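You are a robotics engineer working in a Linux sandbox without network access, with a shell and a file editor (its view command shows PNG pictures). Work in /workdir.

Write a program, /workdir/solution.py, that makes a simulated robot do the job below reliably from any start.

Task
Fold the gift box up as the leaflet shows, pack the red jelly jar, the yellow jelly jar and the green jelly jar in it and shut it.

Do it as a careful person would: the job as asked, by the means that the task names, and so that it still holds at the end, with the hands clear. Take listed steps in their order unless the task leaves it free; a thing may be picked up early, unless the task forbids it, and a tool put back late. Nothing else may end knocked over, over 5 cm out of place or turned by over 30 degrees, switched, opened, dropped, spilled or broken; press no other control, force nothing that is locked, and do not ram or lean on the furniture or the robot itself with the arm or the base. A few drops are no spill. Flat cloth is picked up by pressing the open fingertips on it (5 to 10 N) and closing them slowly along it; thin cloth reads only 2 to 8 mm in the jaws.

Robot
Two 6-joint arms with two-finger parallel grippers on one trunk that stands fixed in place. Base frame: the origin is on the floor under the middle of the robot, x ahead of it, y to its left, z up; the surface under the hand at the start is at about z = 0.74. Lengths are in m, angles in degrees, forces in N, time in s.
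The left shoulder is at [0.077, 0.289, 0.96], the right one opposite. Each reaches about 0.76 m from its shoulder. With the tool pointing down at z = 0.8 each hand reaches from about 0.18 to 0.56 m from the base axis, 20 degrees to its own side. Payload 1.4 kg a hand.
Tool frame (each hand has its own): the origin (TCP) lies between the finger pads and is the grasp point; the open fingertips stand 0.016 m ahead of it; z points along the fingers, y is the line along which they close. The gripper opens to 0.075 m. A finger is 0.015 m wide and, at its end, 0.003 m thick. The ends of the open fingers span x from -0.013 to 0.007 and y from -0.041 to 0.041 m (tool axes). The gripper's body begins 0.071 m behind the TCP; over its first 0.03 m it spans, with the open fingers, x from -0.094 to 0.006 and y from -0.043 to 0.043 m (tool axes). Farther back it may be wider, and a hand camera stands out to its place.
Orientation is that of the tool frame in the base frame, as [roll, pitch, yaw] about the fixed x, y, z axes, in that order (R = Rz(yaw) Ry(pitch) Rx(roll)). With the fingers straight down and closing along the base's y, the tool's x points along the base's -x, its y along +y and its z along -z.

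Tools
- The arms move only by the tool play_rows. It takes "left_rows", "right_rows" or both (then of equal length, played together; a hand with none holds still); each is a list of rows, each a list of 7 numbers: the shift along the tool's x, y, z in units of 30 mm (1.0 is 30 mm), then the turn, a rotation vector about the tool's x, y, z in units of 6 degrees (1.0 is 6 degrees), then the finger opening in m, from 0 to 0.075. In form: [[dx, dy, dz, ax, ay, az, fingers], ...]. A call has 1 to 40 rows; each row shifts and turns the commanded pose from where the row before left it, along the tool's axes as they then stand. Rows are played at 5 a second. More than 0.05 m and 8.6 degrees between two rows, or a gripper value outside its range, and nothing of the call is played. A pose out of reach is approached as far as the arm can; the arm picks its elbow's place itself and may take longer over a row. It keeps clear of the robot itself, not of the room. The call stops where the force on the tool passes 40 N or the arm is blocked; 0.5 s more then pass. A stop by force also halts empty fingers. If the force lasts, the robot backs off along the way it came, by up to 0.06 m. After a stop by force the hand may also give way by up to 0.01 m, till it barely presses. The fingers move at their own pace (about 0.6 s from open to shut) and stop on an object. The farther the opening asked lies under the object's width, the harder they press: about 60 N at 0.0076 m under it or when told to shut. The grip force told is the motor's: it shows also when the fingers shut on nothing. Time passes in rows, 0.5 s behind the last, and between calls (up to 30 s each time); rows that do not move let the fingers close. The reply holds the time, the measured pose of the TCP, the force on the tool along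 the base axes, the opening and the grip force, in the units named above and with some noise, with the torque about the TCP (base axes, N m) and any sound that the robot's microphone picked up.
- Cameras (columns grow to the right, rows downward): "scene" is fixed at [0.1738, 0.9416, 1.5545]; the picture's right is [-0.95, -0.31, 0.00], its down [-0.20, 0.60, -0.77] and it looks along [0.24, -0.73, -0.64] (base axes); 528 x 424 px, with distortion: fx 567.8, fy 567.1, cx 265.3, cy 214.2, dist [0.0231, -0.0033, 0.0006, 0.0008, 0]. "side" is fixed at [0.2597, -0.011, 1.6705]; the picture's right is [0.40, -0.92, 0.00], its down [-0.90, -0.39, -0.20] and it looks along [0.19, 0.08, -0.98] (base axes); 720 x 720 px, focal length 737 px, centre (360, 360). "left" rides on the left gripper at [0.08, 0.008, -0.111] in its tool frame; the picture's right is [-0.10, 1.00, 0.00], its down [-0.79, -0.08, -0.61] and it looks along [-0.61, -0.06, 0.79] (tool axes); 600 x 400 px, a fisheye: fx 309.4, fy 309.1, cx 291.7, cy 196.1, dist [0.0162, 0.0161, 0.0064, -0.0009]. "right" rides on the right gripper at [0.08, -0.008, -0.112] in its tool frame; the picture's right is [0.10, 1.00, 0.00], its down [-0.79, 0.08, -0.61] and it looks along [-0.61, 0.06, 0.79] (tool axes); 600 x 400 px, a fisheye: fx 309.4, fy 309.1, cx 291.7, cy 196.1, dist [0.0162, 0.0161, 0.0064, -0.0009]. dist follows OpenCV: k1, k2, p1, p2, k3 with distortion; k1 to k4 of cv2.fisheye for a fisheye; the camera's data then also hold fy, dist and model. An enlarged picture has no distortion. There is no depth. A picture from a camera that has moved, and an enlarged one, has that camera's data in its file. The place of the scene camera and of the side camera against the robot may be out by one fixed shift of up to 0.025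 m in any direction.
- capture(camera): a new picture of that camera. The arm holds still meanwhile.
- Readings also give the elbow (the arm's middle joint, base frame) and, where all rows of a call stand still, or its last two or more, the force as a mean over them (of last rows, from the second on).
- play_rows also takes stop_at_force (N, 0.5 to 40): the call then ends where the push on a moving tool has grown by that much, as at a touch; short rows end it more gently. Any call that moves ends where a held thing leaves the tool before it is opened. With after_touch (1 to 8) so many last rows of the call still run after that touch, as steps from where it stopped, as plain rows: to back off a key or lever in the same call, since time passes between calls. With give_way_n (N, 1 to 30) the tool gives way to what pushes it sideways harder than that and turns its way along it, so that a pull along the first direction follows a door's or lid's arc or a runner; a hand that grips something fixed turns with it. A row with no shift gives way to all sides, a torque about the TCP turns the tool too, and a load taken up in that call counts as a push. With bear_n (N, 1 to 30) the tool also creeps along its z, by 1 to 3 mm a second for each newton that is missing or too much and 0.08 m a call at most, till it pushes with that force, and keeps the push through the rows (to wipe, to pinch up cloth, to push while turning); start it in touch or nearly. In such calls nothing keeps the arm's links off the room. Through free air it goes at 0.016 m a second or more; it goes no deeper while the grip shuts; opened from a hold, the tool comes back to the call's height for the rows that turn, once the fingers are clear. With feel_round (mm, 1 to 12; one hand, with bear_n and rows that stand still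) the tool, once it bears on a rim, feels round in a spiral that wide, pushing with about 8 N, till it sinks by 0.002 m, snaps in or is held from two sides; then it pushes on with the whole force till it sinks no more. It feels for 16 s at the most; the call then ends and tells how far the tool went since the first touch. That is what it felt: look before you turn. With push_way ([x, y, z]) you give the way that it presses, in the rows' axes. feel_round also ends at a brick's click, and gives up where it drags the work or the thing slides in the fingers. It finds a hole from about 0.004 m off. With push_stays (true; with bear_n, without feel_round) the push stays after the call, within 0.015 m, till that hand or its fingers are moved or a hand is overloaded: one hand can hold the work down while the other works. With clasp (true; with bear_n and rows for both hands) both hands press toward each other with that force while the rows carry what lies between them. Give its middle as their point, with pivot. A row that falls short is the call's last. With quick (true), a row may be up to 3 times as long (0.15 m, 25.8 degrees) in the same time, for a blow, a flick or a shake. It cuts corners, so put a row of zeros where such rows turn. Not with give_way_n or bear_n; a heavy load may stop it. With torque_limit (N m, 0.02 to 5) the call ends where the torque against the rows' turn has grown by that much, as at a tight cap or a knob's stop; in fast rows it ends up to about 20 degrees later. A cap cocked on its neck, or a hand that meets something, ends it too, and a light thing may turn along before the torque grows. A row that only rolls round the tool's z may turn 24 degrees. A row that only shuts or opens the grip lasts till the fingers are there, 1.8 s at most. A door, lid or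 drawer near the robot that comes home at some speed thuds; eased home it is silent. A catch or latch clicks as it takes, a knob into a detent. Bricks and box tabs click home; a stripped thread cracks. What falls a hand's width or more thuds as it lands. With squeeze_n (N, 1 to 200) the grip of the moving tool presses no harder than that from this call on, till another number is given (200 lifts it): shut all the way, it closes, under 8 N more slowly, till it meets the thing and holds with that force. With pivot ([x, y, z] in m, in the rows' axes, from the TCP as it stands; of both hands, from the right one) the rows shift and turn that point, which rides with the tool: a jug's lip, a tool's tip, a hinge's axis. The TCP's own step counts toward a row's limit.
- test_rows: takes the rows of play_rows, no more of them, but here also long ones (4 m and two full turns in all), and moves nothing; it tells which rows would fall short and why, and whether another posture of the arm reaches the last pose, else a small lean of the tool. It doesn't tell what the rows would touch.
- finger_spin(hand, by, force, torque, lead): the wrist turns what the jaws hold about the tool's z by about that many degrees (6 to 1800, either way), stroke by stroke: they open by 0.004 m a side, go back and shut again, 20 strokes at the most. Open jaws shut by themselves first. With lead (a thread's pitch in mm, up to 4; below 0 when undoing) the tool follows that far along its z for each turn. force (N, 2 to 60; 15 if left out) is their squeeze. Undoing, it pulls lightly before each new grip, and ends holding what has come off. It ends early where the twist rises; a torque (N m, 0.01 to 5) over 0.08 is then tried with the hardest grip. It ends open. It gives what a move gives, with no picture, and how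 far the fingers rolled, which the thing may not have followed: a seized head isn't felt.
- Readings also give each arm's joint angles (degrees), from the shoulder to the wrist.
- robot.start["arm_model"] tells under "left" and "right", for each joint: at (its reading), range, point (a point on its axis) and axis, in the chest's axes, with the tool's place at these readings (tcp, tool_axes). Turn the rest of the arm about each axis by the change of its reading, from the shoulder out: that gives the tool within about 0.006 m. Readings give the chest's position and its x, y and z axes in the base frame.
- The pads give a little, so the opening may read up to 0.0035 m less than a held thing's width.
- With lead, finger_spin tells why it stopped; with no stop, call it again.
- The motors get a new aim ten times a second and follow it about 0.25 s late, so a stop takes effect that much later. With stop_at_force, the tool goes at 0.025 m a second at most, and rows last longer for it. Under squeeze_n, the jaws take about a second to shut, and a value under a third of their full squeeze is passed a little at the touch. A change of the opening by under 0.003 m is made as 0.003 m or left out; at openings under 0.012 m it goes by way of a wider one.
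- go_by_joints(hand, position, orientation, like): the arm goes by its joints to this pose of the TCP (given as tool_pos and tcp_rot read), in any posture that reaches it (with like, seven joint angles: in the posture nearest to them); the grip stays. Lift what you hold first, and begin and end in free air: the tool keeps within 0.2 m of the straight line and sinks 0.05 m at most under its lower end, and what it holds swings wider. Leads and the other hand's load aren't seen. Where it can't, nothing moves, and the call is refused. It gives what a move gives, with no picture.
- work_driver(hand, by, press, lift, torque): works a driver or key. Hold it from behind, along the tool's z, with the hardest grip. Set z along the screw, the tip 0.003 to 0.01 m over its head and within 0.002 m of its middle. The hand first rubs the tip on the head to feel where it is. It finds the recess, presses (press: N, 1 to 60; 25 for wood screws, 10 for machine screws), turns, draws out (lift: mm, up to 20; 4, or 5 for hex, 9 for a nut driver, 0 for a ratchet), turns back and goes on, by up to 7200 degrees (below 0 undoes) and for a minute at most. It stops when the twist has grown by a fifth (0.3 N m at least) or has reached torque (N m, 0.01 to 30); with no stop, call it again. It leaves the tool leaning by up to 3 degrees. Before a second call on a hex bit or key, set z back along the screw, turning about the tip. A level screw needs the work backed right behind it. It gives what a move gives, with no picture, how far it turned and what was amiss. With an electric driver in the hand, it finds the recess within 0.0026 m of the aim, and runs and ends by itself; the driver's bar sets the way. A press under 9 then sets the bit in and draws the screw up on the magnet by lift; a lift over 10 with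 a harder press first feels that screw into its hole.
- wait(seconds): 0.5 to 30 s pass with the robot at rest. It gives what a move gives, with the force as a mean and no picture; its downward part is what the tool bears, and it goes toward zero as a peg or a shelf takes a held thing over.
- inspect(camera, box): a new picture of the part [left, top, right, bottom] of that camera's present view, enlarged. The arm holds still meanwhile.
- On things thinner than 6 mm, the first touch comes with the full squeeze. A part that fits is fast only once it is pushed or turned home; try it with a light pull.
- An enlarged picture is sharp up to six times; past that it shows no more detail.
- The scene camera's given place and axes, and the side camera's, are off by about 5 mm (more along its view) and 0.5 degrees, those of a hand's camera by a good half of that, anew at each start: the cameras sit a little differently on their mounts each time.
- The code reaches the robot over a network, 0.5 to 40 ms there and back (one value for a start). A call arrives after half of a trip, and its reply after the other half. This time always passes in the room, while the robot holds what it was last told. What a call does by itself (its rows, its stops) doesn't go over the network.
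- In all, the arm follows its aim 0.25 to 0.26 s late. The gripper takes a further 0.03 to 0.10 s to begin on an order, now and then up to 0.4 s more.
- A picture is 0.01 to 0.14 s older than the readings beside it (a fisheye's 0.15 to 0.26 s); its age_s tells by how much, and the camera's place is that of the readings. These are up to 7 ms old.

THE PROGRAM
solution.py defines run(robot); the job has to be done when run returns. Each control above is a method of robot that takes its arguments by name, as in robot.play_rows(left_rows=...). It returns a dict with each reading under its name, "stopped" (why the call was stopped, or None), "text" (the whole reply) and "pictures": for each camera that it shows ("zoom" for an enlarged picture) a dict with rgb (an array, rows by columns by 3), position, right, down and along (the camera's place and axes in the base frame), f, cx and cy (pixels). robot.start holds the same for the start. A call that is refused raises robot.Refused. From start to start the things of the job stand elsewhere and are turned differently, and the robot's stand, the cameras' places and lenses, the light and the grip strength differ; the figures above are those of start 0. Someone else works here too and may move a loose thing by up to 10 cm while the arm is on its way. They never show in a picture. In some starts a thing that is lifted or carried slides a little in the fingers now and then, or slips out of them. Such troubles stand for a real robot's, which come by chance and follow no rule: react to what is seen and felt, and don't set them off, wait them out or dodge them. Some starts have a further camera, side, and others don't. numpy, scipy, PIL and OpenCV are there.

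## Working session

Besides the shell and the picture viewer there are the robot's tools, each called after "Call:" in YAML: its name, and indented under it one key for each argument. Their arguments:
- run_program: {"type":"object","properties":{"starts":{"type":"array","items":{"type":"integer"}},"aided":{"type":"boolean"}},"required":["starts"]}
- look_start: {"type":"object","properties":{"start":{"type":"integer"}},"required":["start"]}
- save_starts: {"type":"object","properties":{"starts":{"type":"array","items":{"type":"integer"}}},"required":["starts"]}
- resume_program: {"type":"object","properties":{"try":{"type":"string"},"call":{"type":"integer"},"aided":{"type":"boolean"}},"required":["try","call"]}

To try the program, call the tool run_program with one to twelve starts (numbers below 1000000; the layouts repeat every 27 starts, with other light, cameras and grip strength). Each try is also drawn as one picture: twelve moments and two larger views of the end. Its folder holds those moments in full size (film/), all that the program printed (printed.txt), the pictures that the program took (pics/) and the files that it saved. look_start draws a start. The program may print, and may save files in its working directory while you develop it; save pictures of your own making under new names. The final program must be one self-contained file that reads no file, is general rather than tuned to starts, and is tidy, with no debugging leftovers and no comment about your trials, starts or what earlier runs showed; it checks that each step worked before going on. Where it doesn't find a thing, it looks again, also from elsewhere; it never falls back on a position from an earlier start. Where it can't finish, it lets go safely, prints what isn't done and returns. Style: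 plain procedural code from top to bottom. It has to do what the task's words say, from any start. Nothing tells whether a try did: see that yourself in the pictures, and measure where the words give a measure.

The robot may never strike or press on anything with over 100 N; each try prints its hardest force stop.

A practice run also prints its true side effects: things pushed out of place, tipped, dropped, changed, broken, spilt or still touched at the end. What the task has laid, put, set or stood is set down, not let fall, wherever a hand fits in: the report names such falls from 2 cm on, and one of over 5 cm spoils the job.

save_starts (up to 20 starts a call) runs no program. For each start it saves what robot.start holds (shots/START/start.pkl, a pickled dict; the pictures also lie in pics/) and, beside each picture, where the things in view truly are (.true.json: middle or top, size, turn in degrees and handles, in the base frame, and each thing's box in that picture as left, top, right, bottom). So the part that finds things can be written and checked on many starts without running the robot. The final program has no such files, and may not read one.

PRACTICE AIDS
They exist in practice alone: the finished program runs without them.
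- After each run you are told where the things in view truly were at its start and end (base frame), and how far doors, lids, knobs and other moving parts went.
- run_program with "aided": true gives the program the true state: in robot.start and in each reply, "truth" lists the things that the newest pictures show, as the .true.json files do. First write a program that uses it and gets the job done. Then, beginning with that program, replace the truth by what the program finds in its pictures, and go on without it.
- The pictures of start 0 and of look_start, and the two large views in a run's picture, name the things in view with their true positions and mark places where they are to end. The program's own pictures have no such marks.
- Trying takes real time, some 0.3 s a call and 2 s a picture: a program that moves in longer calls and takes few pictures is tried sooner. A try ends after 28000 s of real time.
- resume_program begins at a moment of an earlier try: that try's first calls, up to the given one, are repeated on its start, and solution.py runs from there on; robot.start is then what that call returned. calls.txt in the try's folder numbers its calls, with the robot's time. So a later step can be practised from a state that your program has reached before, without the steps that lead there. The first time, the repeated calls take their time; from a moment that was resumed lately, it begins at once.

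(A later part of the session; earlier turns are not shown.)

```bash
cd /workdir && ls && wc -l src/*.py && cat src/m_sides.py
```

```text
__pycache__
brief.sh
dev
final.sh
last.sh
m1.py
m2.py
mk.sh
old
pics
runs
shots
solution.py
src
src_bak1
src_bak2
src_bak3
src_bak4
start0
state
v.sh
   65 src/a_head.py
  305 src/b_arm.py
   64 src/c_blank.py
   95 src/d_cam.py
   78 src/e_edges.py
  178 src/f_track.py
  160 src/g_cal.py
   80 src/h_seejar.py
   92 src/k_slide.py
  151 src/l_walls.py
  132 src/m_sides.py
  165 src/n_jars.py
   88 src/o_lid.py
  143 src/w_main.py
    2 src/x_dev.py
 1798 total

# ---------------------------------------------------------------- the ears and the side walls
# The way round each upright flap: at its angles, the y of the point pushed and the hand's stance.
DEEP = 200
FRONT_EAR_WAY = [(0, -83, 0, 38, 0)]
BACK_EAR_WAY = [(0, 84, -5, 47, 78), (45, 84, 36, 56, 82), (90, 82, 45, 46, 12), (160, 68, 39, 36, -28)]
WING_WAY = [(0, 172, 10, 56, 0), (45, 172, 17, 56, -3), (105, 162, 26, 55, -8), (130, 162, 30, 55, -10)]


def fold_flap(hand, flap, x, way, top, newtons, hold):
    """Push an upright flap far past square and let it spring back."""
    out, x, (angles, *columns) = END[hand] * box_axes()[:, 0], END[hand] * x, zip(*way)

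    def at(angle, push=0.0):
        y, *pose = (np.interp(angle, angles, column) for column in columns)
        return pushing(hand, stance(hand, *pose), flap, x, y, {flap: angle}, push)

    place, R = on_panel(flap, [x, way[0][1], -20], {flap: min(S.angle[flap], 0)})[0], stance(hand, *way[0][2:])
    play({hand: [via(hand, place + 0.08 * out + 0.07 * UP, R), via(hand, place + 0.04 * out + 0.015 * UP, R)]}, hold=SETTLE)
    learn_sag(hand)
    play({hand: [via(hand, place, R)]}, step=0.02)
    play({hand: [at(a, newtons) for a in (*range(0, top - 5, 15), top)]}, step=0.011, hold=hold)
    play({hand: [at(a) for a in range(top - 15, 80, -20)]}, step=0.015)
    withdraw(hand, 0.1, 0.03 * out)


def fold_ears(hand):
    """With the other hand holding the box, fold in the ears at this hand's end, the front one last."""
    front, back = "front ear" + MARK[hand], "back ear" + MARK[hand]
    hold_front(OTHER[hand])
    if S.angle[back] < EAR_IN:
        fold_flap(hand, back, 122, BACK_EAR_WAY, 165, 1.3, 10)
    fold_flap(hand, front, 120.5, FRONT_EAR_WAY, 166, 1.4, 10)
    release_front(OTHER[hand])
    look(shift=0.015, folds={front: (88, -46, 115), back: (88, -46, 115), "back": (76, 55, 100),
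                             **nearby("front", "wing" + MARK[hand], by=18)})


def ears_in(hand):
    return min(S.angle["front ear" + MARK[hand]], S.angle["back ear" + MARK[hand]]) > EAR_IN


def straighten_back():
    """Push the back wall upright again from behind the lid's wing."""
    hold_front("right")
    R, start = stance("left", 10, 40, 0), S.angle["back"] - 10

    def at(angle, x=108):
        return via("left", on_panel("back", [-x, 169, -7], {"back": angle})[0], R)

    play({"left": [at(start, 175), at(start)]})
    play({"left": [at(a) for a in np.linspace(start, 97, 5)]}, step=0.01, hold=5)
    play({"left": [at(80), at(70), at(70, 175)]}, step=0.02)
    release_front("right")
    look(shift=0.015, folds={"back": (85, 55, 100), **nearby("front", "lid")})


def roll_side(hand):
    """Raise the outer wall at this hand's end, roll the inner wall over the ears and press its tab home."""
    e, holder, y = END[hand], OTHER[hand], -4
    outer, top, inner = (name + MARK[hand] for name in ("outer", "top", "inner"))
    spot, axes = hold_front(holder)

    def tilted(degrees):
        pivot, Q = np.array([-e * 90.8, 0, 0]), turn([0, -e, 0], degrees)
        return aim(holder, on_box(*(pivot + Q @ (spot - pivot))) + 0.0006 * degrees * UP, box_axes() @ Q @ axes,
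                   push=-2 * UP * (degrees == 0))

    def leaning(degrees):
        return box_axes() @ turn([0, e, 0], degrees) @ lean(90, 35 - 0.3 * degrees, 90)

    def raising(angle):
        return pushing(hand, leaning(50), outer, e * np.interp(angle, [10, 70], reach), y, {outer: angle}, 1)

    def rolling(angle, x):
        R, first = leaning(np.interp(angle, [0, 95], [50, 0])), min(0.8 * angle, 88)
        place, Q = on_panel(inner, [e * x, y, -CARD / 2], {outer: 90, top: first, inner: angle - first})
        gap = np.interp(angle, [10, 75], [0, 1]) * (np.interp(angle, [100, 130], [102, 97]) - e * in_box(place)[0]) / 1000
        return aim(hand, place, R, gap, 2 * Q[:, 2], finger(R, gap + 0.003, e * box_axes()[:, 0]))

    curl = S.angle[top] + S.angle[inner]
    reach, over = (198, 188), [(a, np.interp(a, [70, 170], [188, DEEP])) for a in range(10, 171, 10)]
    if curl > 55:
        reach, over = (138, 141), [(0, 156), (curl, 159), (curl, 174)] + [s for s in over if s[0] > curl]
    R = leaning(50)
    point = corner(R, -UP)
    play({holder: [tilted(3.5)]}, step=0.01)
    hover({hand: (on_box(e * 226, y, 2), R, point)})
    play({hand: [aim(hand, on_box(e * x, y, 4), R, point=point) for x in (226, reach[0])]}, step=0.01)
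    play({hand: [raising(8)], holder: [tilted(0)]}, step=0.01)
    play({hand: [raising(a) for a in (20, 32, 44, 56, 68, 80, 90)]}, step=0.02)
    play({hand: [rolling(*station) for station in over]}, step=0.005, squeeze_n=200)
    hidden = (90, 90, 90) if clinch(hand, leaning(0), e * 88, y) else (50, 0, 110)
    play({hand: [via(hand, on_box(e * 170, -40, 150), stance(hand, 0, 38, 0), 0.03)]})
    release_front(holder)
    look(shift=0.015, folds={outer: (hidden[0], 0, 95), top: hidden, inner: hidden, **nearby("front", "back")})


def clinch(hand, R, x, y):
    """Squeeze a rolled wall together and draw it down; tells whether its tab clicks into the base."""
    clicks = S.clicks
    grip(hand, 0, hold=7, squeeze_n=35)
    grip(hand, 0, squeeze_n=11)
    for newtons, z in ((17, 9), (22, 6)):
        play({hand: [aim(hand, on_box(x, y, z), R, 0, -newtons * UP)]}, step=0.004, hold=2)
        if S.clicks > clicks:
            break
    play({hand: [aim(hand, where(hand)[0], R)]}, step=0.01)
    grip(hand, 0.03, squeeze_n=200)
    withdraw(hand, 0.08)
    return S.clicks > clicks


def side_done(hand):
    return S.angle["outer" + MARK[hand]] > 82 and S.angle["top" + MARK[hand]] + S.angle["inner" + MARK[hand]] > 160


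def lean_lid_back():
    """Bend the lid backward, out of the way of the jars."""
    hold_front("left")
    R = stance("right", 60, 45, 60)

    def at(angle, off=0.0, newtons=0.0):
        place, Q = on_panel("lid", [45, 200, CARD / 2 + off], {"lid": angle})
        return aim("right", place, R, 0, -newtons * Q[:, 2], corner(R, -Q[:, 2]))

    start = max(S.angle["lid"], -5)
    play({"right": [at(start, 40), at(start, 5)]})
    play({"right": [at(a, 0, 1.3) for a in np.linspace(start, -50, 6)]}, step=0.015, hold=10)
    play({"right": [at(-35), at(-15), at(0), at(0, 40)]}, step=0.02)
    release_front("left")
    look(shift=0.015, folds={"lid": (-20, -45, 20), **nearby("tuck")})
```

```bash
cd /workdir && cat dev/c8.py && cat dev/mock.py && cat dev/x6.py && cat dev/harness.py
```

```text
__name__='x'; exec(open('/workdir/dev/c5.py').read())
S.clicks=0
def scan(others,first=0):
    rows=collections.OrderedDict()
    for h,a,b,w in PATH[first:]:
        arm=S.arm[h]; p,R=forward(arm,b[:6])[:2]; C=hand_cloud(b[6]); P={k:((p+v@R.T/1000)-[*S.centre,TABLE])@box_axes()*1000 for k,v in C.items()}
        FR=panel_frames(S.angle); both=np.vstack([P['finger'],P['plate'],P['cam']])
        d=[np.hypot(np.maximum(o,0),hh).min() for o,hh in [dp(FR,n.replace('*',MARK[h]),both) for n in others]]
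        cj=min(np.hypot(np.maximum(np.hypot(*(both[:,:2]-in_box(j)[:2]).T)-20,0),np.maximum(both[:,2]-42,0)).min() for j in STORE)
        d+=[cj,np.vstack([P['plate'],P['cam']])[:,2].min(),np.degrees(min((b[:6]-arm.range[:,0]).min(),(arm.range[:,1]-b[:6]).min())),np.degrees(b[2]),both[:,1].min()]
        k=h[0]+w[-24:]; rows[k]=np.minimum(rows.get(k,999),d)
    print(' '*26,others,'jar table room elbow ymin')
    for k,v in rows.items(): print('%-26s'%k,np.int32(np.round(v)))
for hand in HANDS:
    setup(back=88,front=89,**{k+m:88 for k in('back ear','front ear') for m in '+-'}); park(*HANDS); n=len(PATH)
    look=lambda **k:0
    attempt(roll_side,hand); PATH[n:]=[p for p in PATH[n:] if p[0]==hand]; scan(('wing*','lid','front'),n)
exec(open('/workdir/dev/rec.py').read())
import traceback,copy,collections
np.set_printoptions(precision=3,suppress=True,linewidth=190)
BASE=pickle.load(open('/workdir/state/075_start12_470.pkl','rb'))
LOG=collections.defaultdict(lambda:[999,999,0,0]); FAIL=collections.Counter()
def who():
    return '/'.join('%s:%d'%(f.name,f.lineno) for f in traceback.extract_stack() if f.filename.startswith('/workdir/src') and f.name not in('play','move','line','<listcomp>','<dictcomp>','via','aim','until','<lambda>'))[-48:]
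def arms(rng):
    S.arm=copy.deepcopy(BASE['arm'])
    for h,a in S.arm.items():
        a.offset=np.radians(np.clip(rng.normal(0,[.5,.3,.3,3,2,3]),-6.5,6.5)); a.shift=np.zeros(3); a.mount=np.zeros(6)
        q=inverse(a,np.array([0.27,0.4*SIDE[h],0.99]),DOWN,a.at)[0]; a.shift=forward(a,q)[0]-forward(a,q+a.offset)[0]; a.goal=np.r_[q,0]
_via=via
def via(hand,place,R,gap=0.0,push=(0,0,0),point=TIP):
    w=_via(hand,place,R,gap,push,point)
    if not np.any(push):
        a=S.arm[hand]; p,Q=forward(a,w[:6]+a.offset)[:2]; L=LOG[who()]
        L[2]=max(L[2],np.degrees(np.linalg.norm(rotvec(Q@R.T)))); L[3]=max(L[3],1000*np.linalg.norm(p+a.shift+Q@point-place))
    return w
PATH=[]
def play(paths,step=0.03,hold=0,**o):
    L=LOG[who()]
    for h,p in paths.items():
        a=S.arm[h]
        for w in p:
            L[0]=min(L[0],np.degrees(w[2])); L[1]=min(L[1],np.degrees(np.minimum(w[:6]-a.range[:,0],a.range[:,1]-w[:6]).min())); PATH.append((h,a.goal,w,who())); a.goal=w
def where(hand,point=TIP): return goal_pose(hand,point)
def land(hand,place,R,point=TIP): play({hand:[aim(hand,place,R,S.arm[hand].goal[6],point=point)]}); return place
def learn_sag(hand,share=0): pass
def force(hand): return np.zeros(3)
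HOLD=[0.0015]
def opening(hand): return max(S.arm[hand].goal[6],HOLD[0])
def look(shift=0,swing=0,folds={}): S.angle.update({k:v[0] for k,v in folds.items()}); park(*HANDS)
def report(elbow=30,room=2,dev=4):
    for k,L in LOG.items():
        if L[0]<elbow or L[1]<room or L[2]>dev or L[3]>3: print('%-50s elbow %3.0f room %4.1f dev %4.1f miss %.0f'%(k,*L))
    for k,v in FAIL.items(): print('FAIL',v,k)
def attempt(f,*a):
    try: f(*a)
    except Trouble as t:
        import sys
        FAIL['/'.join('%s:%d'%(f.name,f.lineno) for f in traceback.extract_tb(sys.exc_info()[2]) if f.filename.startswith('/workdir/src') and f.name not in('<listcomp>','aim'))+' '+str(t)[:24]]+=1; park(*HANDS)
_roll=roll_side
def roll_side(hand):
    CFG.log=True; _clinch_on[0]=True
    try: _roll(hand)
    finally: CFG.log=False
    print(' '*2100); raise SystemExit
_clinch_on=[False]
_clinch=clinch
def clinch(*a):
    CFG.trace=True; play({a[0]:[S.arm[a[0]].goal]})
    try: return _clinch(*a)
    finally: CFG.trace=False; CFG.log=False

# ================================================================ dev harness
import pickle, os, glob, time, sys, traceback
np.set_printoptions(precision=3,suppress=True,linewidth=170)
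CFG=SimpleNamespace(log=False,fix=False,trace=False,stop=None,pics=False)
class Wrapped:
    def __init__(s,r,n): s.r=r; s.n=n; s.start=r.start; s.Refused=r.Refused; s.truth=[]
    def __getattr__(s,k):
        f=getattr(s.r,k)
        def g(**kw):
            s.n+=1; out=f(**kw); s.last=out
            if k in('capture','inspect'):
                if 'truth' in out: truth_update(out)
            elif k!='test_rows':
                extra=[l for l in out['text'].split('\n') if not any(l.startswith(k) for k in ('left_','right_','clock','chest','left joints','right joints','stops so far'))]
                if extra: print('   !',s.n,caller(),str(extra)[:260])
            return out
        return g
def caller():
    return '/'.join('%s:%d'%(f.name,f.lineno) for f in traceback.extract_stack() if f.name in globals() and f.name not in('caller','run','until','play','_play','send','staged','move','grip'))[-60:]
NAMES={'front wall':'front','back wall':'back','lid':'lid','tuck flap':'tuck'}
for a,b in (('right','+'),('left','-')):
    NAMES.update({a+' front ear':'front ear'+b,a+' back ear':'back ear'+b,a+' lid wing':'wing'+b,a+' outer wall':'outer'+b,a+' wall top':'top'+b,a+' inner wall':'inner'+b})
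def things(r):
    t=r['truth']
    if isinstance(t,dict): t=t['things']
    return {x['name'].replace('gift box ',''):x for x in t}
def truth_update(r):
    t=things(r); V=S.true
    for k,v in t.items():
        if 'now' in v: V.angle[NAMES[k]]=v['now']; V.when[NAMES[k]]=S.robot.n if hasattr(S,'robot') else 0
        if 'jar' in k:
            c=k.split()[0]; p=np.array(v['centre']); V.jars[c]=p; V.jar_tilt[c]=v.get('tilt')
    if 'gift box' in t:
        b=t['gift box']; c=np.array(b['centre'][:2]); fresh={NAMES[k] for k in t if k in NAMES}
        def chain(n): return [] if PANELS[n][0]=='base' else [PANELS[n][0]]+chain(PANELS[n][0])
        parts=[k for k in t if k in NAMES and 'pivot' in t[k]]
        free=sorted({a for k in parts for a in chain(NAMES[k])}-fresh)
        def f(x):
            Fm=panel_frames({**V.angle,**dict(zip(free,x[3:]))}); out=[x[:2]-c,[(x[2]-b['yaw'])*0.001],(x[3:]-[V.angle[n] for n in free])*2e-5]
            for k in parts:
                n=NAMES[k]; R,tt=Fm[n]; Q=turn(UP,x[2]); p=Q@(R@[*PANELS[n][1],0]+tt)/1000+[*x[:2],TABLE]; ax=Q@R@[*PANELS[n][2],0]; d=p-t[k]['pivot']
                out.append(d-ax*(d@ax))
            return np.concatenate(out)
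        x=least_squares(f,[*c,b['yaw'],*[V.angle[n] for n in free]],x_scale=[.001,.001,1]+[1]*len(free)).x; V.centre=x[:2]; V.yaw=x[2]; V.tilt=b.get('tilt')
        for n,a in zip(free,x[3:]):
            if abs(a-V.angle[n])>2: V.angle[n]=a
            V.when[n]=S.robot.n if hasattr(S,'robot') else 0
def mine(p):
    o,m,a=S.gauge; return np.r_[m+turn(UP,a)[:2,:2]@(p[:2]-o),p[2:]]
def short(k): return k.replace(' ear','E').replace('front','fr').replace('back','bk')
def show(tag):
    V=S.true; old=V.shown; ch={k:v for k,v in V.angle.items() if abs(v-old.get(k,0))>1.9}; old.update(ch)
    return '%s %s | c %s %.1f%s'%(tag,' '.join('%s=%.0f'%(short(k),v) for k,v in ch.items()),np.round(mine(V.centre)*1000),wrap(V.yaw+S.gauge[2]),' TILT %s'%V.tilt if V.tilt else '')
def pack_view(v): return {**{k:x for k,x in v.items() if k not in('rgb','light','warm','pale','card','jar','free')},'mask':cv2.imencode('.png',np.uint8(v['free']))[1],'png':cv2.imencode('.png',v['rgb'])[1]}
def record(kind,**d):
    S.records=getattr(S,'records',0)+1; V=S.true
    if S.aided and hasattr(S,'gauge'):
        d['true']=dict(centre=mine(V.centre),yaw=V.yaw+S.gauge[2],angle=dict(V.angle),jars={c:mine(p) for c,p in V.jars.items()},jar_tilt=dict(V.jar_tilt),age={k:S.robot.n-n for k,n in V.when.items()})
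    pickle.dump(d,open('rec_%03d_%s.pkl'%(S.records,kind),'wb'))
_locate=locate
def locate(views,shift,swing,folds):
    prior=dict(centre=S.centre.copy(),yaw=S.yaw,angle=dict(S.angle)); t0=time.time()
    share=_locate(views,shift,swing,folds); t0=time.time()-t0
    who=[f.name for f in traceback.extract_stack() if f.name in globals() and f.name not in('look','locate')][-1]
    record('box',views=[pack_view(v) for v in views],prior=prior,args=(shift,swing,folds),who=who)
    if S.aided and hasattr(S,'gauge'):
        V=S.true; e=(S.centre-mine(V.centre))*1000; ey=wrap(S.yaw-V.yaw-S.gauge[2]); ea={k:S.angle[k]-v for k,v in V.angle.items() if abs(S.angle[k]-v)>3 and S.robot.n-V.when.get(k,-9)<5}
        print('#%d'%S.records,show(who),'|',' '.join('%s=%.0f'%(short(k),S.angle[k]) for k in folds if S.robot.n-V.when.get(k,-9)>=5),'| err %s %.1f'%(np.round(e,1),ey),' '.join('%s%+.0f'%(short(k),v) for k,v in ea.items()),'sh %.2f'%share,'%.0fs'%t0 if t0>2 else '')
        if CFG.fix:
            if np.linalg.norm(e)>5 or abs(ey)>2.5: S.centre=mine(V.centre); S.yaw=wrap(V.yaw+S.gauge[2]); print('    FIXED POSE')
            for k,v in V.angle.items():
                if abs(S.angle[k]-v)>7: S.angle[k]=v
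    else: print('#%d'%S.records,who,' '.join('%s=%.0f'%(short(k),S.angle[k]) for k in folds),np.round(S.centre*1000),'%.1f sh %.2f'%(S.yaw,share))
    return share
_look=look
def look(*a,**k):
    _look(*a,**k); mark()
    if CFG.stop and CFG.stop(): raise SystemExit
_spot=spot_jar
def spot_jar(view,colour,around,half):
    p=_spot(view,colour,around,half)
    record('jar',views=[pack_view(view)],args=(colour,around,half))
    if S.aided:
        q=mine(S.true.jars[colour]) if colour in S.true.jars else None
        e=None if p is None or q is None else np.round((p-q)[:2]*1000,1)
        if p is None or q is None or np.linalg.norm(e)>(4 if half<0.1 else 8) or S.true.jar_tilt.get(colour): print('#%d'%S.records,'jar',colour,half,'seen',p,'true',q,'err',e,S.true.jar_tilt.get(colour))
    elif p is None: print('#%d'%S.records,'jar',colour,half,'none')
    return p
_play=play
def play(paths,**k):
    _play(paths,**k)
    if CFG.log:
        print('     ',S.robot.n,caller().split('/')[-1],' '.join('%s %s lag%s F%s o%.1f'%(h[0],np.round(in_box(where(h)[0])),np.round((where(h)[0]-goal_pose(h)[0])@box_axes()*1000),np.round(force(h)),opening(h)*1000) for h in paths))
    if CFG.trace and S.aided:
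        cam=CFG.trace if isinstance(CFG.trace,str) else 'scene'; c=S.fixed[cam]; (u,v),z=project(c,on_box(0,0,50)); h=0.24*c['f']/z; H,W=c['size']
        r=S.robot.inspect(camera=cam,box=[int(np.clip(a,0,m)) for a,m in ((u-h,W),(v-h,H),(u+h,W),(v+h,H))])
        tag=caller().split('/')[-2:]; 
        if CFG.pics: save(tag[-1].replace(':','_'),r['pictures']['zoom']['rgb'])
        print('     ',show('/'.join(tag)),' '.join('%s F%s o%.1f'%(h[0],np.round(force(h)),opening(h)*1000) for h in paths))
def save(name,rgb):
    S.shot=getattr(S,'shot',0)+1; cv2.imwrite('v%02d_%s.jpg'%(S.shot,name),rgb[...,::-1])
def fingerprint(r): return '%.1f_'%r['clock']+'_'.join('%.1f'%(v*1000) for h in HANDS for v in r[h+'_tool_pos'])
def mark():
    d={k:v for k,v in vars(S).items() if k not in('robot','shot')}
    d['n']=S.robot.n; d['reading']={k:v for k,v in S.reading.items() if k not in('pictures','truth')}
    key='%s_%d'%(os.path.basename(os.getcwd()),S.robot.n)
    pickle.dump(d,open('/workdir/state/%s.pkl'%key,'wb'))
    open('/workdir/state/index.txt','a').write('%s %s %s\n'%(key,fingerprint(S.reading),S.robot.n))
    print('      @%d t%.0f'%(S.robot.n,S.reading['clock']))
STAGES=['get_bearings','lay_out','raise_walls','close_sides','pack','shut']
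def begin(robot):
    if robot.start.get('clock',0)>0.5:
        me=np.array([float(v) for v in fingerprint(robot.start).split('_')])
        rows=[l.split() for l in open('/workdir/state/index.txt')][::-1]
        key,fp,n=min(rows,key=lambda r:np.abs(np.array([float(v) for v in r[1].split('_')])-me).sum())
        vars(S).update(pickle.load(open('/workdir/state/%s.pkl'%key,'rb'))); S.robot=Wrapped(robot,S.n); S.reading=robot.start; [vars(a).setdefault('sure',True) for a in S.arm.values()]
        print('resumed',key,fp,fingerprint(robot.start)); S.aided=S.aided and 'truth' in robot.start; return
    S.stage=0; S.aided='truth' in robot.start
    S.true=SimpleNamespace(angle=dict.fromkeys(PANELS,0.0),jars={},jar_tilt={},shown={},when={})
    if S.aided: truth_update(robot.start)
    S.fixed={k:{**{a:b for a,b in c.items() if a!='rgb'},'size':c['rgb'].shape[:2]} for k,c in robot.start['pictures'].items() if k not in HANDS}
    wake(Wrapped(robot,0))
_align=align_camera
def align_camera(view,shift,swing):
    out=_align(view,shift,swing)
    if 'q' in view:
        S.cal=getattr(S,'cal',0)+1; S.shares=getattr(S,'shares',[])+[round(out[2],2)]
        pickle.dump(dict(views=[pack_view(view)],prior=dict(centre=S.centre,yaw=S.yaw,angle=dict(S.angle)),args=(shift,swing),arm=S.arm),open('cal_%03d.pkl'%S.cal,'wb'))
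    return out
_calibrate=calibrate
def calibrate(hand):
    S.shares=[]; ok=_calibrate(hand); a=S.arm[hand]
    print(hand,ok,np.round(np.degrees(a.offset),1),np.round(a.shift*1000),np.round(a.mount[:3]*1000),getattr(a,'count',0),'%.2f'%getattr(a,'misfit',0),np.sort(S.shares)[:4]); return ok
_fit_arm=fit_arm
def fit_arm(arm,touches=()):
    def errs(): return np.round([((forward(arm,q+arm.offset)[0]+arm.shift+forward(arm,q+arm.offset)[1]@pt)[2]-z)*1000 for q,pt,z in touches],1)
    e0=errs(); arm.misfit=_fit_arm(arm,touches); arm.count=len(arm.sightings)
    if touches: print('touch',e0,'->',errs(),'%.2f'%arm.misfit)
    return arm.misfit
_land=land
def land(hand,place,R,point=TIP):
    p=_land(hand,place,R,point); e=(p[2]-place[2])*1000
    if abs(e)>2.8: print('land',hand,'%.1f'%e)
    return p
def run(robot):
    t0=time.time(); begin(robot)
    try:
        while S.stage<len(STAGES):
            globals()[STAGES[S.stage]]()
            if S.stage==0:
                if S.aided: S.gauge=(S.true.centre.copy(),S.centre.copy(),wrap(S.yaw-S.true.yaw)); print('gauge',np.round((S.centre-S.true.centre)*1000,1),'%.2f'%S.gauge[2])
            S.stage+=1; mark()
            if CFG.stop and CFG.stop(): return
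        print('DONE')
    except Trouble as trouble:
        print('NOT DONE:',trouble,[f.name for f in traceback.extract_tb(sys.exc_info()[2])][-5:])
    except SystemExit: return
    come_clear()
    if S.aided: print(' '.join('%s=%.0f'%(short(k),v) for k,v in S.true.angle.items() if k!='base'))
    print('cpu %.0f real %.0f'%(time.process_time(),time.time()-t0)); print(' '*2100)
def after(name): return lambda: name in [f.name for f in traceback.extract_stack()]
```

```bash
cd /workdir && cat src/a_head.py src/b_arm.py src/c_blank.py
```

```text
"""Fold the gift box, pack the three jelly jars and shut it."""
import re
from itertools import islice
from types import SimpleNamespace

import cv2
import numpy as np
from scipy.optimize import least_squares
from scipy.spatial.distance import cdist
from scipy.spatial.transform import Rotation

HANDS = ("left", "right")
SIDE = {"left": 1, "right": -1}
OTHER = {"left": "right", "right": "left"}
END = {"left": -1, "right": 1}
MARK = {"left": "-", "right": "+"}
COLOURS = ("red", "yellow", "green")
TABLE = 0.74
UP = np.array([0, 0, 1.0])
DOWN = np.diag([-1, 1, -1.0])
TCP = np.zeros(3)
TIP = np.array([0, 0, 0.015])
WIDE = 0.075
SETTLE = 5

S = SimpleNamespace()


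class Trouble(Exception):
    """A step cannot be done."""


def turn(axis, degrees):
    """Rotation matrix about an axis."""
    x, y, z = np.asarray(axis, float) / np.linalg.norm(axis)
    K = np.array([[0, -z, y], [z, 0, -x], [-y, x, 0]])
    a = np.radians(degrees)
    return np.eye(3) + np.sin(a) * K + (1 - np.cos(a)) * K @ K


def rotvec(R):
    return Rotation.from_matrix(R).as_rotvec()


def rotmat(v):
    return Rotation.from_rotvec(v).as_matrix()


def lean(toward, tilt, spin=0):
    """Tool axes: pointing down with its back at the bearing spin, the tip then swung toward a bearing."""
    a = np.radians(toward)
    return turn([np.sin(a), -np.cos(a), 0], tilt) @ turn(UP, spin) @ DOWN


def bearing(way):
    return np.degrees(np.arctan2(way[1], way[0]))


def apart(a, b):
    return np.linalg.norm(a[:2] - b[:2])


def wrap(degrees):
    return (degrees + 180) % 360 - 180


# ---------------------------------------------------------------- the arms
LIVE = [0, 1, 3, 4, 5, 6]
MOTOR_GIVE = 1 / np.array([360, 380, 330, 16, 15, 14.0])
GEAR_GIVE = 1 / np.array([1400, 1400, 1400, 130, 130, 130.0])
FRICTION_LAG = np.radians([0.17, 0.19, 0.34, 0.55, 0.4, 0.5])
LEAST_BEND = np.radians(30)
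LENS = np.array([0.08, 0, -0.111])
BULK = np.array([LENS, [-0.097, 0, -0.08], [0, 0, -0.2]])


def make_arm(start, hand):
    m = start["arm_model"][hand]
    C, origin = np.array(start["chest axes"]).T, np.array(start["chest position"])
    axis = np.array(m["axis"])[LIVE] @ C.T
    axis /= np.linalg.norm(axis, axis=1)[:, None]
    U, _, V = np.linalg.svd(C @ np.array(m["tool_axes"]).T)
    K = np.array([np.cross(np.eye(3), a) for a in axis])
    return SimpleNamespace(
        at=np.radians(m["at"])[LIVE], range=np.radians(m["range"])[LIVE] + [0.03, -0.03], axis=axis, K=K, KK=K @ K,
        point=np.array(m["point"])[LIVE] @ C.T + origin, tcp=C @ m["tcp"] + origin, R=U @ V,
        offset=np.zeros(6), shift=np.zeros(3), mount=np.zeros(6), sag=np.zeros(6), slide=np.zeros(6), sure=False)


def forward(arm, q):
    """Tool place, tool axes, joint points and joint axes at the joint angles q."""
    d = (q - arm.at)[:, None, None]
    steps = np.eye(3) + np.sin(d) * arm.K + (1 - np.cos(d)) * arm.KK
    R, t = np.eye(3), np.zeros(3)
    points, axes = np.empty((6, 3)), np.empty((6, 3))
    for i, Q in enumerate(steps):
        points[i], axes[i] = R @ arm.point[i] + t, R @ arm.axis[i]
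        R = R @ Q
        t = points[i] - R @ arm.point[i]
    return R @ arm.tcp + t, R @ arm.R, points, axes


def jacobian(p, points, axes):
    return np.vstack([np.cross(axes, p - points).T, axes.T])


def inverse(arm, p, R, q, offset=0):
    """Joint angles for a tool pose, from the guess q, and how far they miss it."""
    for _ in range(40):
        p1, R1, points, axes = forward(arm, q + offset)
        error = np.r_[p - p1, 0.2 * rotvec(R @ R1.T)]
        if np.linalg.norm(error) < 2e-5:
            break
        J = jacobian(p1, points, axes)
        J[3:] *= 0.2
        step = np.linalg.solve(J.T @ J + 1e-5 * np.eye(6), J.T @ error)
        q = np.clip(q + step * min(1, 0.4 / np.abs(step).max()), *arm.range.T)
    return q, np.linalg.norm(error)


def read_pose(hand):
    r = S.reading
    return np.array(r[hand + "_tool_pos"]), Rotation.from_euler("xyz", r[hand + "_tcp_rot"], degrees=True).as_matrix()


def read_joints(hand):
    return inverse(S.arm[hand], *read_pose(hand), np.radians(S.reading[hand + "_joint angles"])[LIVE])[0]


def link_angles(hand):
    """The joint angles behind the gears, which give way under a load."""
    q = read_joints(hand)
    return q + (q - S.arm[hand].goal[:6]) / MOTOR_GIVE * GEAR_GIVE


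def where(hand, point=TIP):
    """Calibrated place of a point of the tool, and the tool's axes."""
    arm = S.arm[hand]
    p, R = forward(arm, link_angles(hand) + arm.offset)[:2]
    return p + arm.shift + R @ point, R


def force(hand):
    return np.array(S.reading[hand + "_ft_force"])


def opening(hand):
    return S.reading[hand + "_opening"]


def solve(arm, place, R, point):
    """Joint angles that put a point of the tool at a place, or None."""
    for guess in (arm.goal[:6], arm.at):
        q, miss = inverse(arm, place - R @ point - arm.shift, R, guess, arm.offset)
        if miss < 0.001:
            return q


def loaded(arm, q, place, push, gap):
    """The waypoint (six joints and the gap) beyond q at which the soft joints give a push at a place."""
    _, _, points, axes = forward(arm, q + arm.offset)
    torque = np.cross(axes, place - arm.shift - points) @ push
    return np.r_[np.clip(q + torque * (MOTOR_GIVE + GEAR_GIVE), *arm.range.T), gap]


def aim(hand, place, R, gap=0.0, push=(0, 0, 0), point=TIP):
    """Waypoint at which a point of the tool lies at place and pushes with push."""
    q = solve(S.arm[hand], place, R, point)
    if q is None:
        raise Trouble("the %s hand cannot reach %s" % (hand, np.round(place, 3)))
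    return loaded(S.arm[hand], q, place, push, gap)


def via(hand, place, R, gap=0.0, push=(0, 0, 0), point=TIP):
    """Like aim, but the tool turns as much as it must to reach the place with the elbow bent."""
    def misfit(q):
        p, Q = forward(arm, q + arm.offset)[:2]
        return np.r_[p + arm.shift + Q @ point - place, 0.02 * rotvec(Q @ R.T)]

    arm = S.arm[hand]
    q = solve(arm, place, R, point)
    if q is None or q[2] < LEAST_BEND:
        low, high = (arm.range + [0.05, -0.05]).T
        low[2] = LEAST_BEND
        q = least_squares(misfit, np.clip(arm.goal[:6], low, high), bounds=(low, high)).x
    return loaded(arm, q, place, push, gap)


def reaches(hand, place, R, point=TIP):
    """Whether a pose is reached with some room left in every joint and the hand clear of the trunk."""
    arm = S.arm[hand]
    q = solve(arm, place, R, point)
    return (q is not None and min((q - arm.range[:, 0]).min(), (arm.range[:, 1] - q).min()) > 0.06
            and q[2] > LEAST_BEND and (place + (BULK - point) @ R.T)[:, 0].min() > 0.195)


def goal_pose(hand, point=TIP):
    """Where the last waypoint puts a point of the tool if nothing pushes on it."""
    arm = S.arm[hand]
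    p, R = forward(arm, arm.goal[:6] + arm.offset)[:2]
    return p + arm.shift + R @ point, R


def take_reading_as_goal(hand):
    arm = S.arm[hand]
    arm.sent = read_pose(hand)
    arm.goal = np.r_[read_joints(hand), arm.goal[6]]


def subdivide(paths, step):
    """The waypoints of all rows along the hands' paths, step metres apart at most."""
    count = max(len(p) for p in paths.values())
    paths = {h: [S.arm[h].goal, *p, *[p[-1]] * (count - len(p))] for h, p in paths.items()}
    fine = {h: [] for h in paths}
    for i in range(count):
        rows = 1
        for h, p in paths.items():
            poses = [forward(S.arm[h], q)[:2] for q in np.linspace(p[i][:6], p[i + 1][:6], 4)]
            for (p0, R0), (p1, R1) in zip(poses, poses[1:]):
                swing = np.degrees(np.linalg.norm(rotvec(R0.T @ R1)))
                rows = max(rows, 3 * np.linalg.norm(p1 - p0) / step, 3 * swing / min(7.2, 700 * step))
        for h, p in paths.items():
            fine[h] += list(np.linspace(p[i], p[i + 1], int(np.ceil(rows)) + 1)[1:])
    return fine


def send(fine, options):
    """Play one call's rows; gives how many of them are done with. Card that slips from between the fingers is no mishap."""
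    before = {h: dict(vars(S.arm[h])) for h in fine}
    try:
        S.reading = S.robot.play_rows(**{h + "_rows": [next_row(S.arm[h], w) for w in p] for h, p in fine.items()},
                                      **options)
    except S.robot.Refused as refusal:
        for h in fine:
            vars(S.arm[h]).update(before[h])
        raise Trouble("a move was refused (%s)" % refusal) from refusal
    text, stop = S.reading["text"], S.reading["stopped"]
    S.clicks += "click" in text
    if stop or "out of reach" in text:
        for arm in S.arm.values():
            arm.sure = False
        if stop or max(np.linalg.norm(S.arm[h].sent[0] - read_pose(h)[0]) for h in fine) > 0.035:
            for h in fine:
                take_reading_as_goal(h)
            slip = re.search(r"row ([1-9]\d*).*held thing left", text)
            if S.carried or not slip:
                raise Trouble("a move was cut short (%s)" % (stop or "out of reach"))
            return int(slip[1])
    return 40


def play(paths, step=0.03, hold=0, **options):
    """Move one or both hands through lists of waypoints and keep them still for hold rows at the end."""
    fine = {h: p + [p[-1]] * hold for h, p in subdivide(paths, step).items()}
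    while all(fine.values()):
        done = send({h: p[:40] for h, p in fine.items()}, options)
        fine = {h: p[done:] for h, p in fine.items()}


def next_row(arm, waypoint):
    """The row that leads to a waypoint, allowing for the sag and the friction of the joints."""
    arm.slide = np.clip(arm.slide + (waypoint - arm.goal)[:6] / np.radians(0.5), -1, 1)
    p, R = forward(arm, waypoint[:6] - arm.sag + arm.slide * FRICTION_LAG)[:2]
    p0, R0 = arm.sent
    shift, swing = R0.T @ (p - p0), rotvec(R0.T @ R)
    share = 1 / max(1, np.linalg.norm(shift) / 0.049, np.degrees(np.linalg.norm(swing)) / 8.5)
    arm.goal, arm.sent = waypoint, (p0 + share * (p - p0), R0 @ rotmat(share * swing))
    return np.r_[share * shift / 0.03, share * np.degrees(swing) / 6, np.clip(waypoint[6], 0, WIDE)].tolist()


def learn_sag(hand, share=0.7):
    """With the hand at rest in free air: note how far its joints stand off their goal."""
    arm = S.arm[hand]
    if np.linalg.norm(force(hand)) < 10:
        arm.sag = np.clip(arm.sag + share * (read_joints(hand) - arm.goal[:6]), -0.03, 0.03)


def blend(A, B, share):
    return A @ rotmat(rotvec(A.T @ B) * np.clip(share, 0, 1))


def line(hand, place, R=None, gap=None, push=(0, 0, 0), point=TIP, start=None):
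    """Waypoints along a straight line from the present goal, or from the pose start."""
    p0, R0 = start or goal_pose(hand, point)
    R = R0 if R is None else R
    gap = S.arm[hand].goal[6] if gap is None else gap
    swing = rotvec(R0.T @ R)
    count = int(max(np.linalg.norm(place - p0) / 0.04, np.linalg.norm(swing) / 0.24)) + 1
    return [aim(hand, p0 + (place - p0) * t, R0 @ rotmat(swing * t), gap, push, point)
            for t in np.arange(1, count + 1) / count]


def move(hand, place, R=None, gap=None, push=(0, 0, 0), point=TIP, **options):
    play({hand: line(hand, place, R, gap, push, point)}, **options)


def withdraw(hand, distance, aside=0.0):
    """Draw the tool back along its own line."""
    (place, R), gap = goal_pose(hand), S.arm[hand].goal[6]
    play({hand: [via(hand, place - distance / 2 * R[:, 2], R, gap),
                 via(hand, place - distance * R[:, 2] + aside, R, gap)]})


def grip(hand, gap, hold=3, **options):
    play({hand: [np.r_[S.arm[hand].goal[:6], gap]]}, hold=hold, **options)


def finger(R, gap, facing):
    """Tool point at the tip of the finger whose pad faces the given way."""
    return TIP - [0, np.sign(R[:, 1] @ facing) * gap / 2, 0]


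def corner(R, way):
    """Tool point of the closed fingertips that leads when they go the given way."""
    return TIP + np.clip(4 * (way @ R), -1, 1) * [0.006, 0.0027, 0]


def aloft(hand, place=None, R=None, gap=None):
    """Waypoint over a place, by default the hand's own, that is higher than the box's open lid."""
    here, axes = goal_pose(hand)
    place = here if place is None else place
    return via(hand, np.r_[place[:2], max(place[2], TABLE + 0.24)], axes if R is None else R,
               S.arm[hand].goal[6] if gap is None else gap)


def hover(targets, gap=0.0, height=0.06):
    """Bring hands to just over their targets (place, axes, tool point), by way of a point higher up."""
    play({h: [via(h, p + height * UP, R, gap, point=point)] for h, (p, R, point) in targets.items()}, step=0.04)
    play({h: [via(h, p + (height / 2) * UP, R, gap, point=point), aim(h, p + 0.005 * UP, R, gap, point=point)]
          for h, (p, R, point) in targets.items()}, step=0.025, hold=SETTLE)
    for h in targets:
        learn_sag(h)


def land(hand, place, R, point=TIP):
    """Lower a point of the tool until it is felt to touch; gives where it does."""
    gap, free = S.arm[hand].goal[6], force(hand)[2]
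    for depth in (0.002, 0.0045, 0.007, 0.01, 0.013, 0.016):
        play({hand: [aim(hand, place - depth * UP, R, gap, point=point)]}, step=0.005)
        touched = where(hand, point)[0]
        short = touched[2] - place[2] + depth
        if short > (0.0012 if force(hand)[2] - free > 2.5 else 0.0035):
            return touched
    raise Trouble("the %s hand finds nothing to press on" % hand)


def park(*hands):
    """Take hands out to the sides; after a stop they end by the joints, so that the commanded pose is known exactly."""
    places = {h: np.array([0.27, 0.4 * SIDE[h], 0.99]) for h in hands}
    play({h: [via(h, p, DOWN, point=TCP)] for h, p in places.items()}, step=0.04)
    for hand, place in places.items():
        arm = S.arm[hand]
        if not arm.sure:
            q = inverse(arm, place, DOWN, arm.at)[0]
            try:
                S.reading = S.robot.go_by_joints(hand=hand, position=place.tolist(), orientation=[180, 0, 180],
                                                 like=np.insert(np.degrees(q), 2, 0).tolist())
            except S.robot.Refused:
                continue
            arm.goal, arm.sent, arm.sure = np.r_[q, 0.0], (place, DOWN), True


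def wake(robot):
    S.robot, S.reading, S.clicks, S.jars, S.carried = robot, robot.start, 0, {}, None
    S.arm = {h: make_arm(robot.start, h) for h in HANDS}
    for h in HANDS:
        S.arm[h].goal = np.r_[np.zeros(6), opening(h)]
        take_reading_as_goal(h)
    park(*HANDS)


# ---------------------------------------------------------------- the blank
# In mm, from the middle of the base: x along the long walls, y toward the lid, z up from the table.
CARD = 1.6
EAR = [(88.5, 53), (131.4, 53), (135.4, 56.6), (135.4, 91), (110.5, 105.5), (88.5, 107)]
WING = [(82.6, 110.8), (91, 111.8), (99.3, 115.2), (107.6, 120.8), (115.7, 128.4), (124, 139.7),
        (132.4, 152), (132.4, 185.3), (82.6, 203)]
TUCK = [(79.3, 208.7), (79.3, 239), (77.3, 248.5), (73, 254), (66.7, 258.3), (58, 260.2)]


def make_panels():
    """For each panel: its parent, a point and the axis of its crease, and its outline."""
    panels = {
        "base": (None, None, None, [(-90.8, -51), (90.8, -51), (90.8, 51), (-90.8, 51)]),
        "front": ("base", (0, -51), (-1, 0), [(-88.8, -108.3), (88.8, -108.3), (88.8, -51), (-88.8, -51)]),
        "back": ("base", (0, 51), (1, 0), [(-88.8, 51), (88.8, 51), (88.8, 109.1), (-88.8, 109.1)]),
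        "lid": ("back", (0, 109.1), (1, 0), [(-83, 109.1), (83, 109.1), (83, 208.7), (-83, 208.7)]),
        "tuck": ("lid", (0, 208.7), (1, 0), TUCK + [(-x, y) for x, y in TUCK[::-1]]),
    }
    for s, end in ((1, "+"), (-1, "-")):
        for name, parent, crease, outline in (
                ("front ear", "front", 88.5, [(x, -y) for x, y in EAR]),
                ("back ear", "back", 88.5, EAR),
                ("wing", "lid", 82.6, WING),
                ("outer", "base", 90.8, [(90.8, -51.8), (148.8, -51.8), (148.8, 51.8), (90.8, 51.8)]),
                ("top", "outer" + end, 148.8, [(148.8, -48.6), (153.7, -48.4), (153.7, 48.4), (148.8, 48.6)]),
                ("inner", "top" + end, 153.7, [(153.7, -48.4), (210.3, -45.5), (210.3, 45.5), (153.7, 48.4)])):
            panels[name + end] = (parent, (s * crease, 0), (0, -s), [(s * x, y) for x, y in outline])
    return panels


PANELS = make_panels()


def panel_frames(angles):
    """For each panel (R, t): where a point (x, y, height over the card's middle) of the flat blank goes."""
    frames = {"base": (np.eye(3), np.array([0, 0, CARD / 2]))}
    for name, (parent, point, axis, _) in PANELS.items():
        if parent:
            R, t = frames[parent]
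            p = np.array([*point, 0.0])
            turned = R @ turn([*axis, 0], angles.get(name, 0))
            frames[name] = turned, t + (R - turned) @ p
    return frames


def box_axes():
    return turn(UP, S.yaw)


def on_box(x, y, z=0.0):
    """A point of the box (mm) in the robot's frame (m)."""
    return np.array([*S.centre, TABLE]) + box_axes() @ [x, y, z] / 1000


def in_box(place):
    return box_axes().T @ (place - [*S.centre, TABLE]) * 1000


def on_panel(name, point, angles=None):
    """A point of a panel in the robot's frame, and the panel's axes, with some crease angles replaced."""
    R, t = panel_frames({**S.angle, **(angles or {})})[name]
    return on_box(*(R @ point + t)), box_axes() @ R
```

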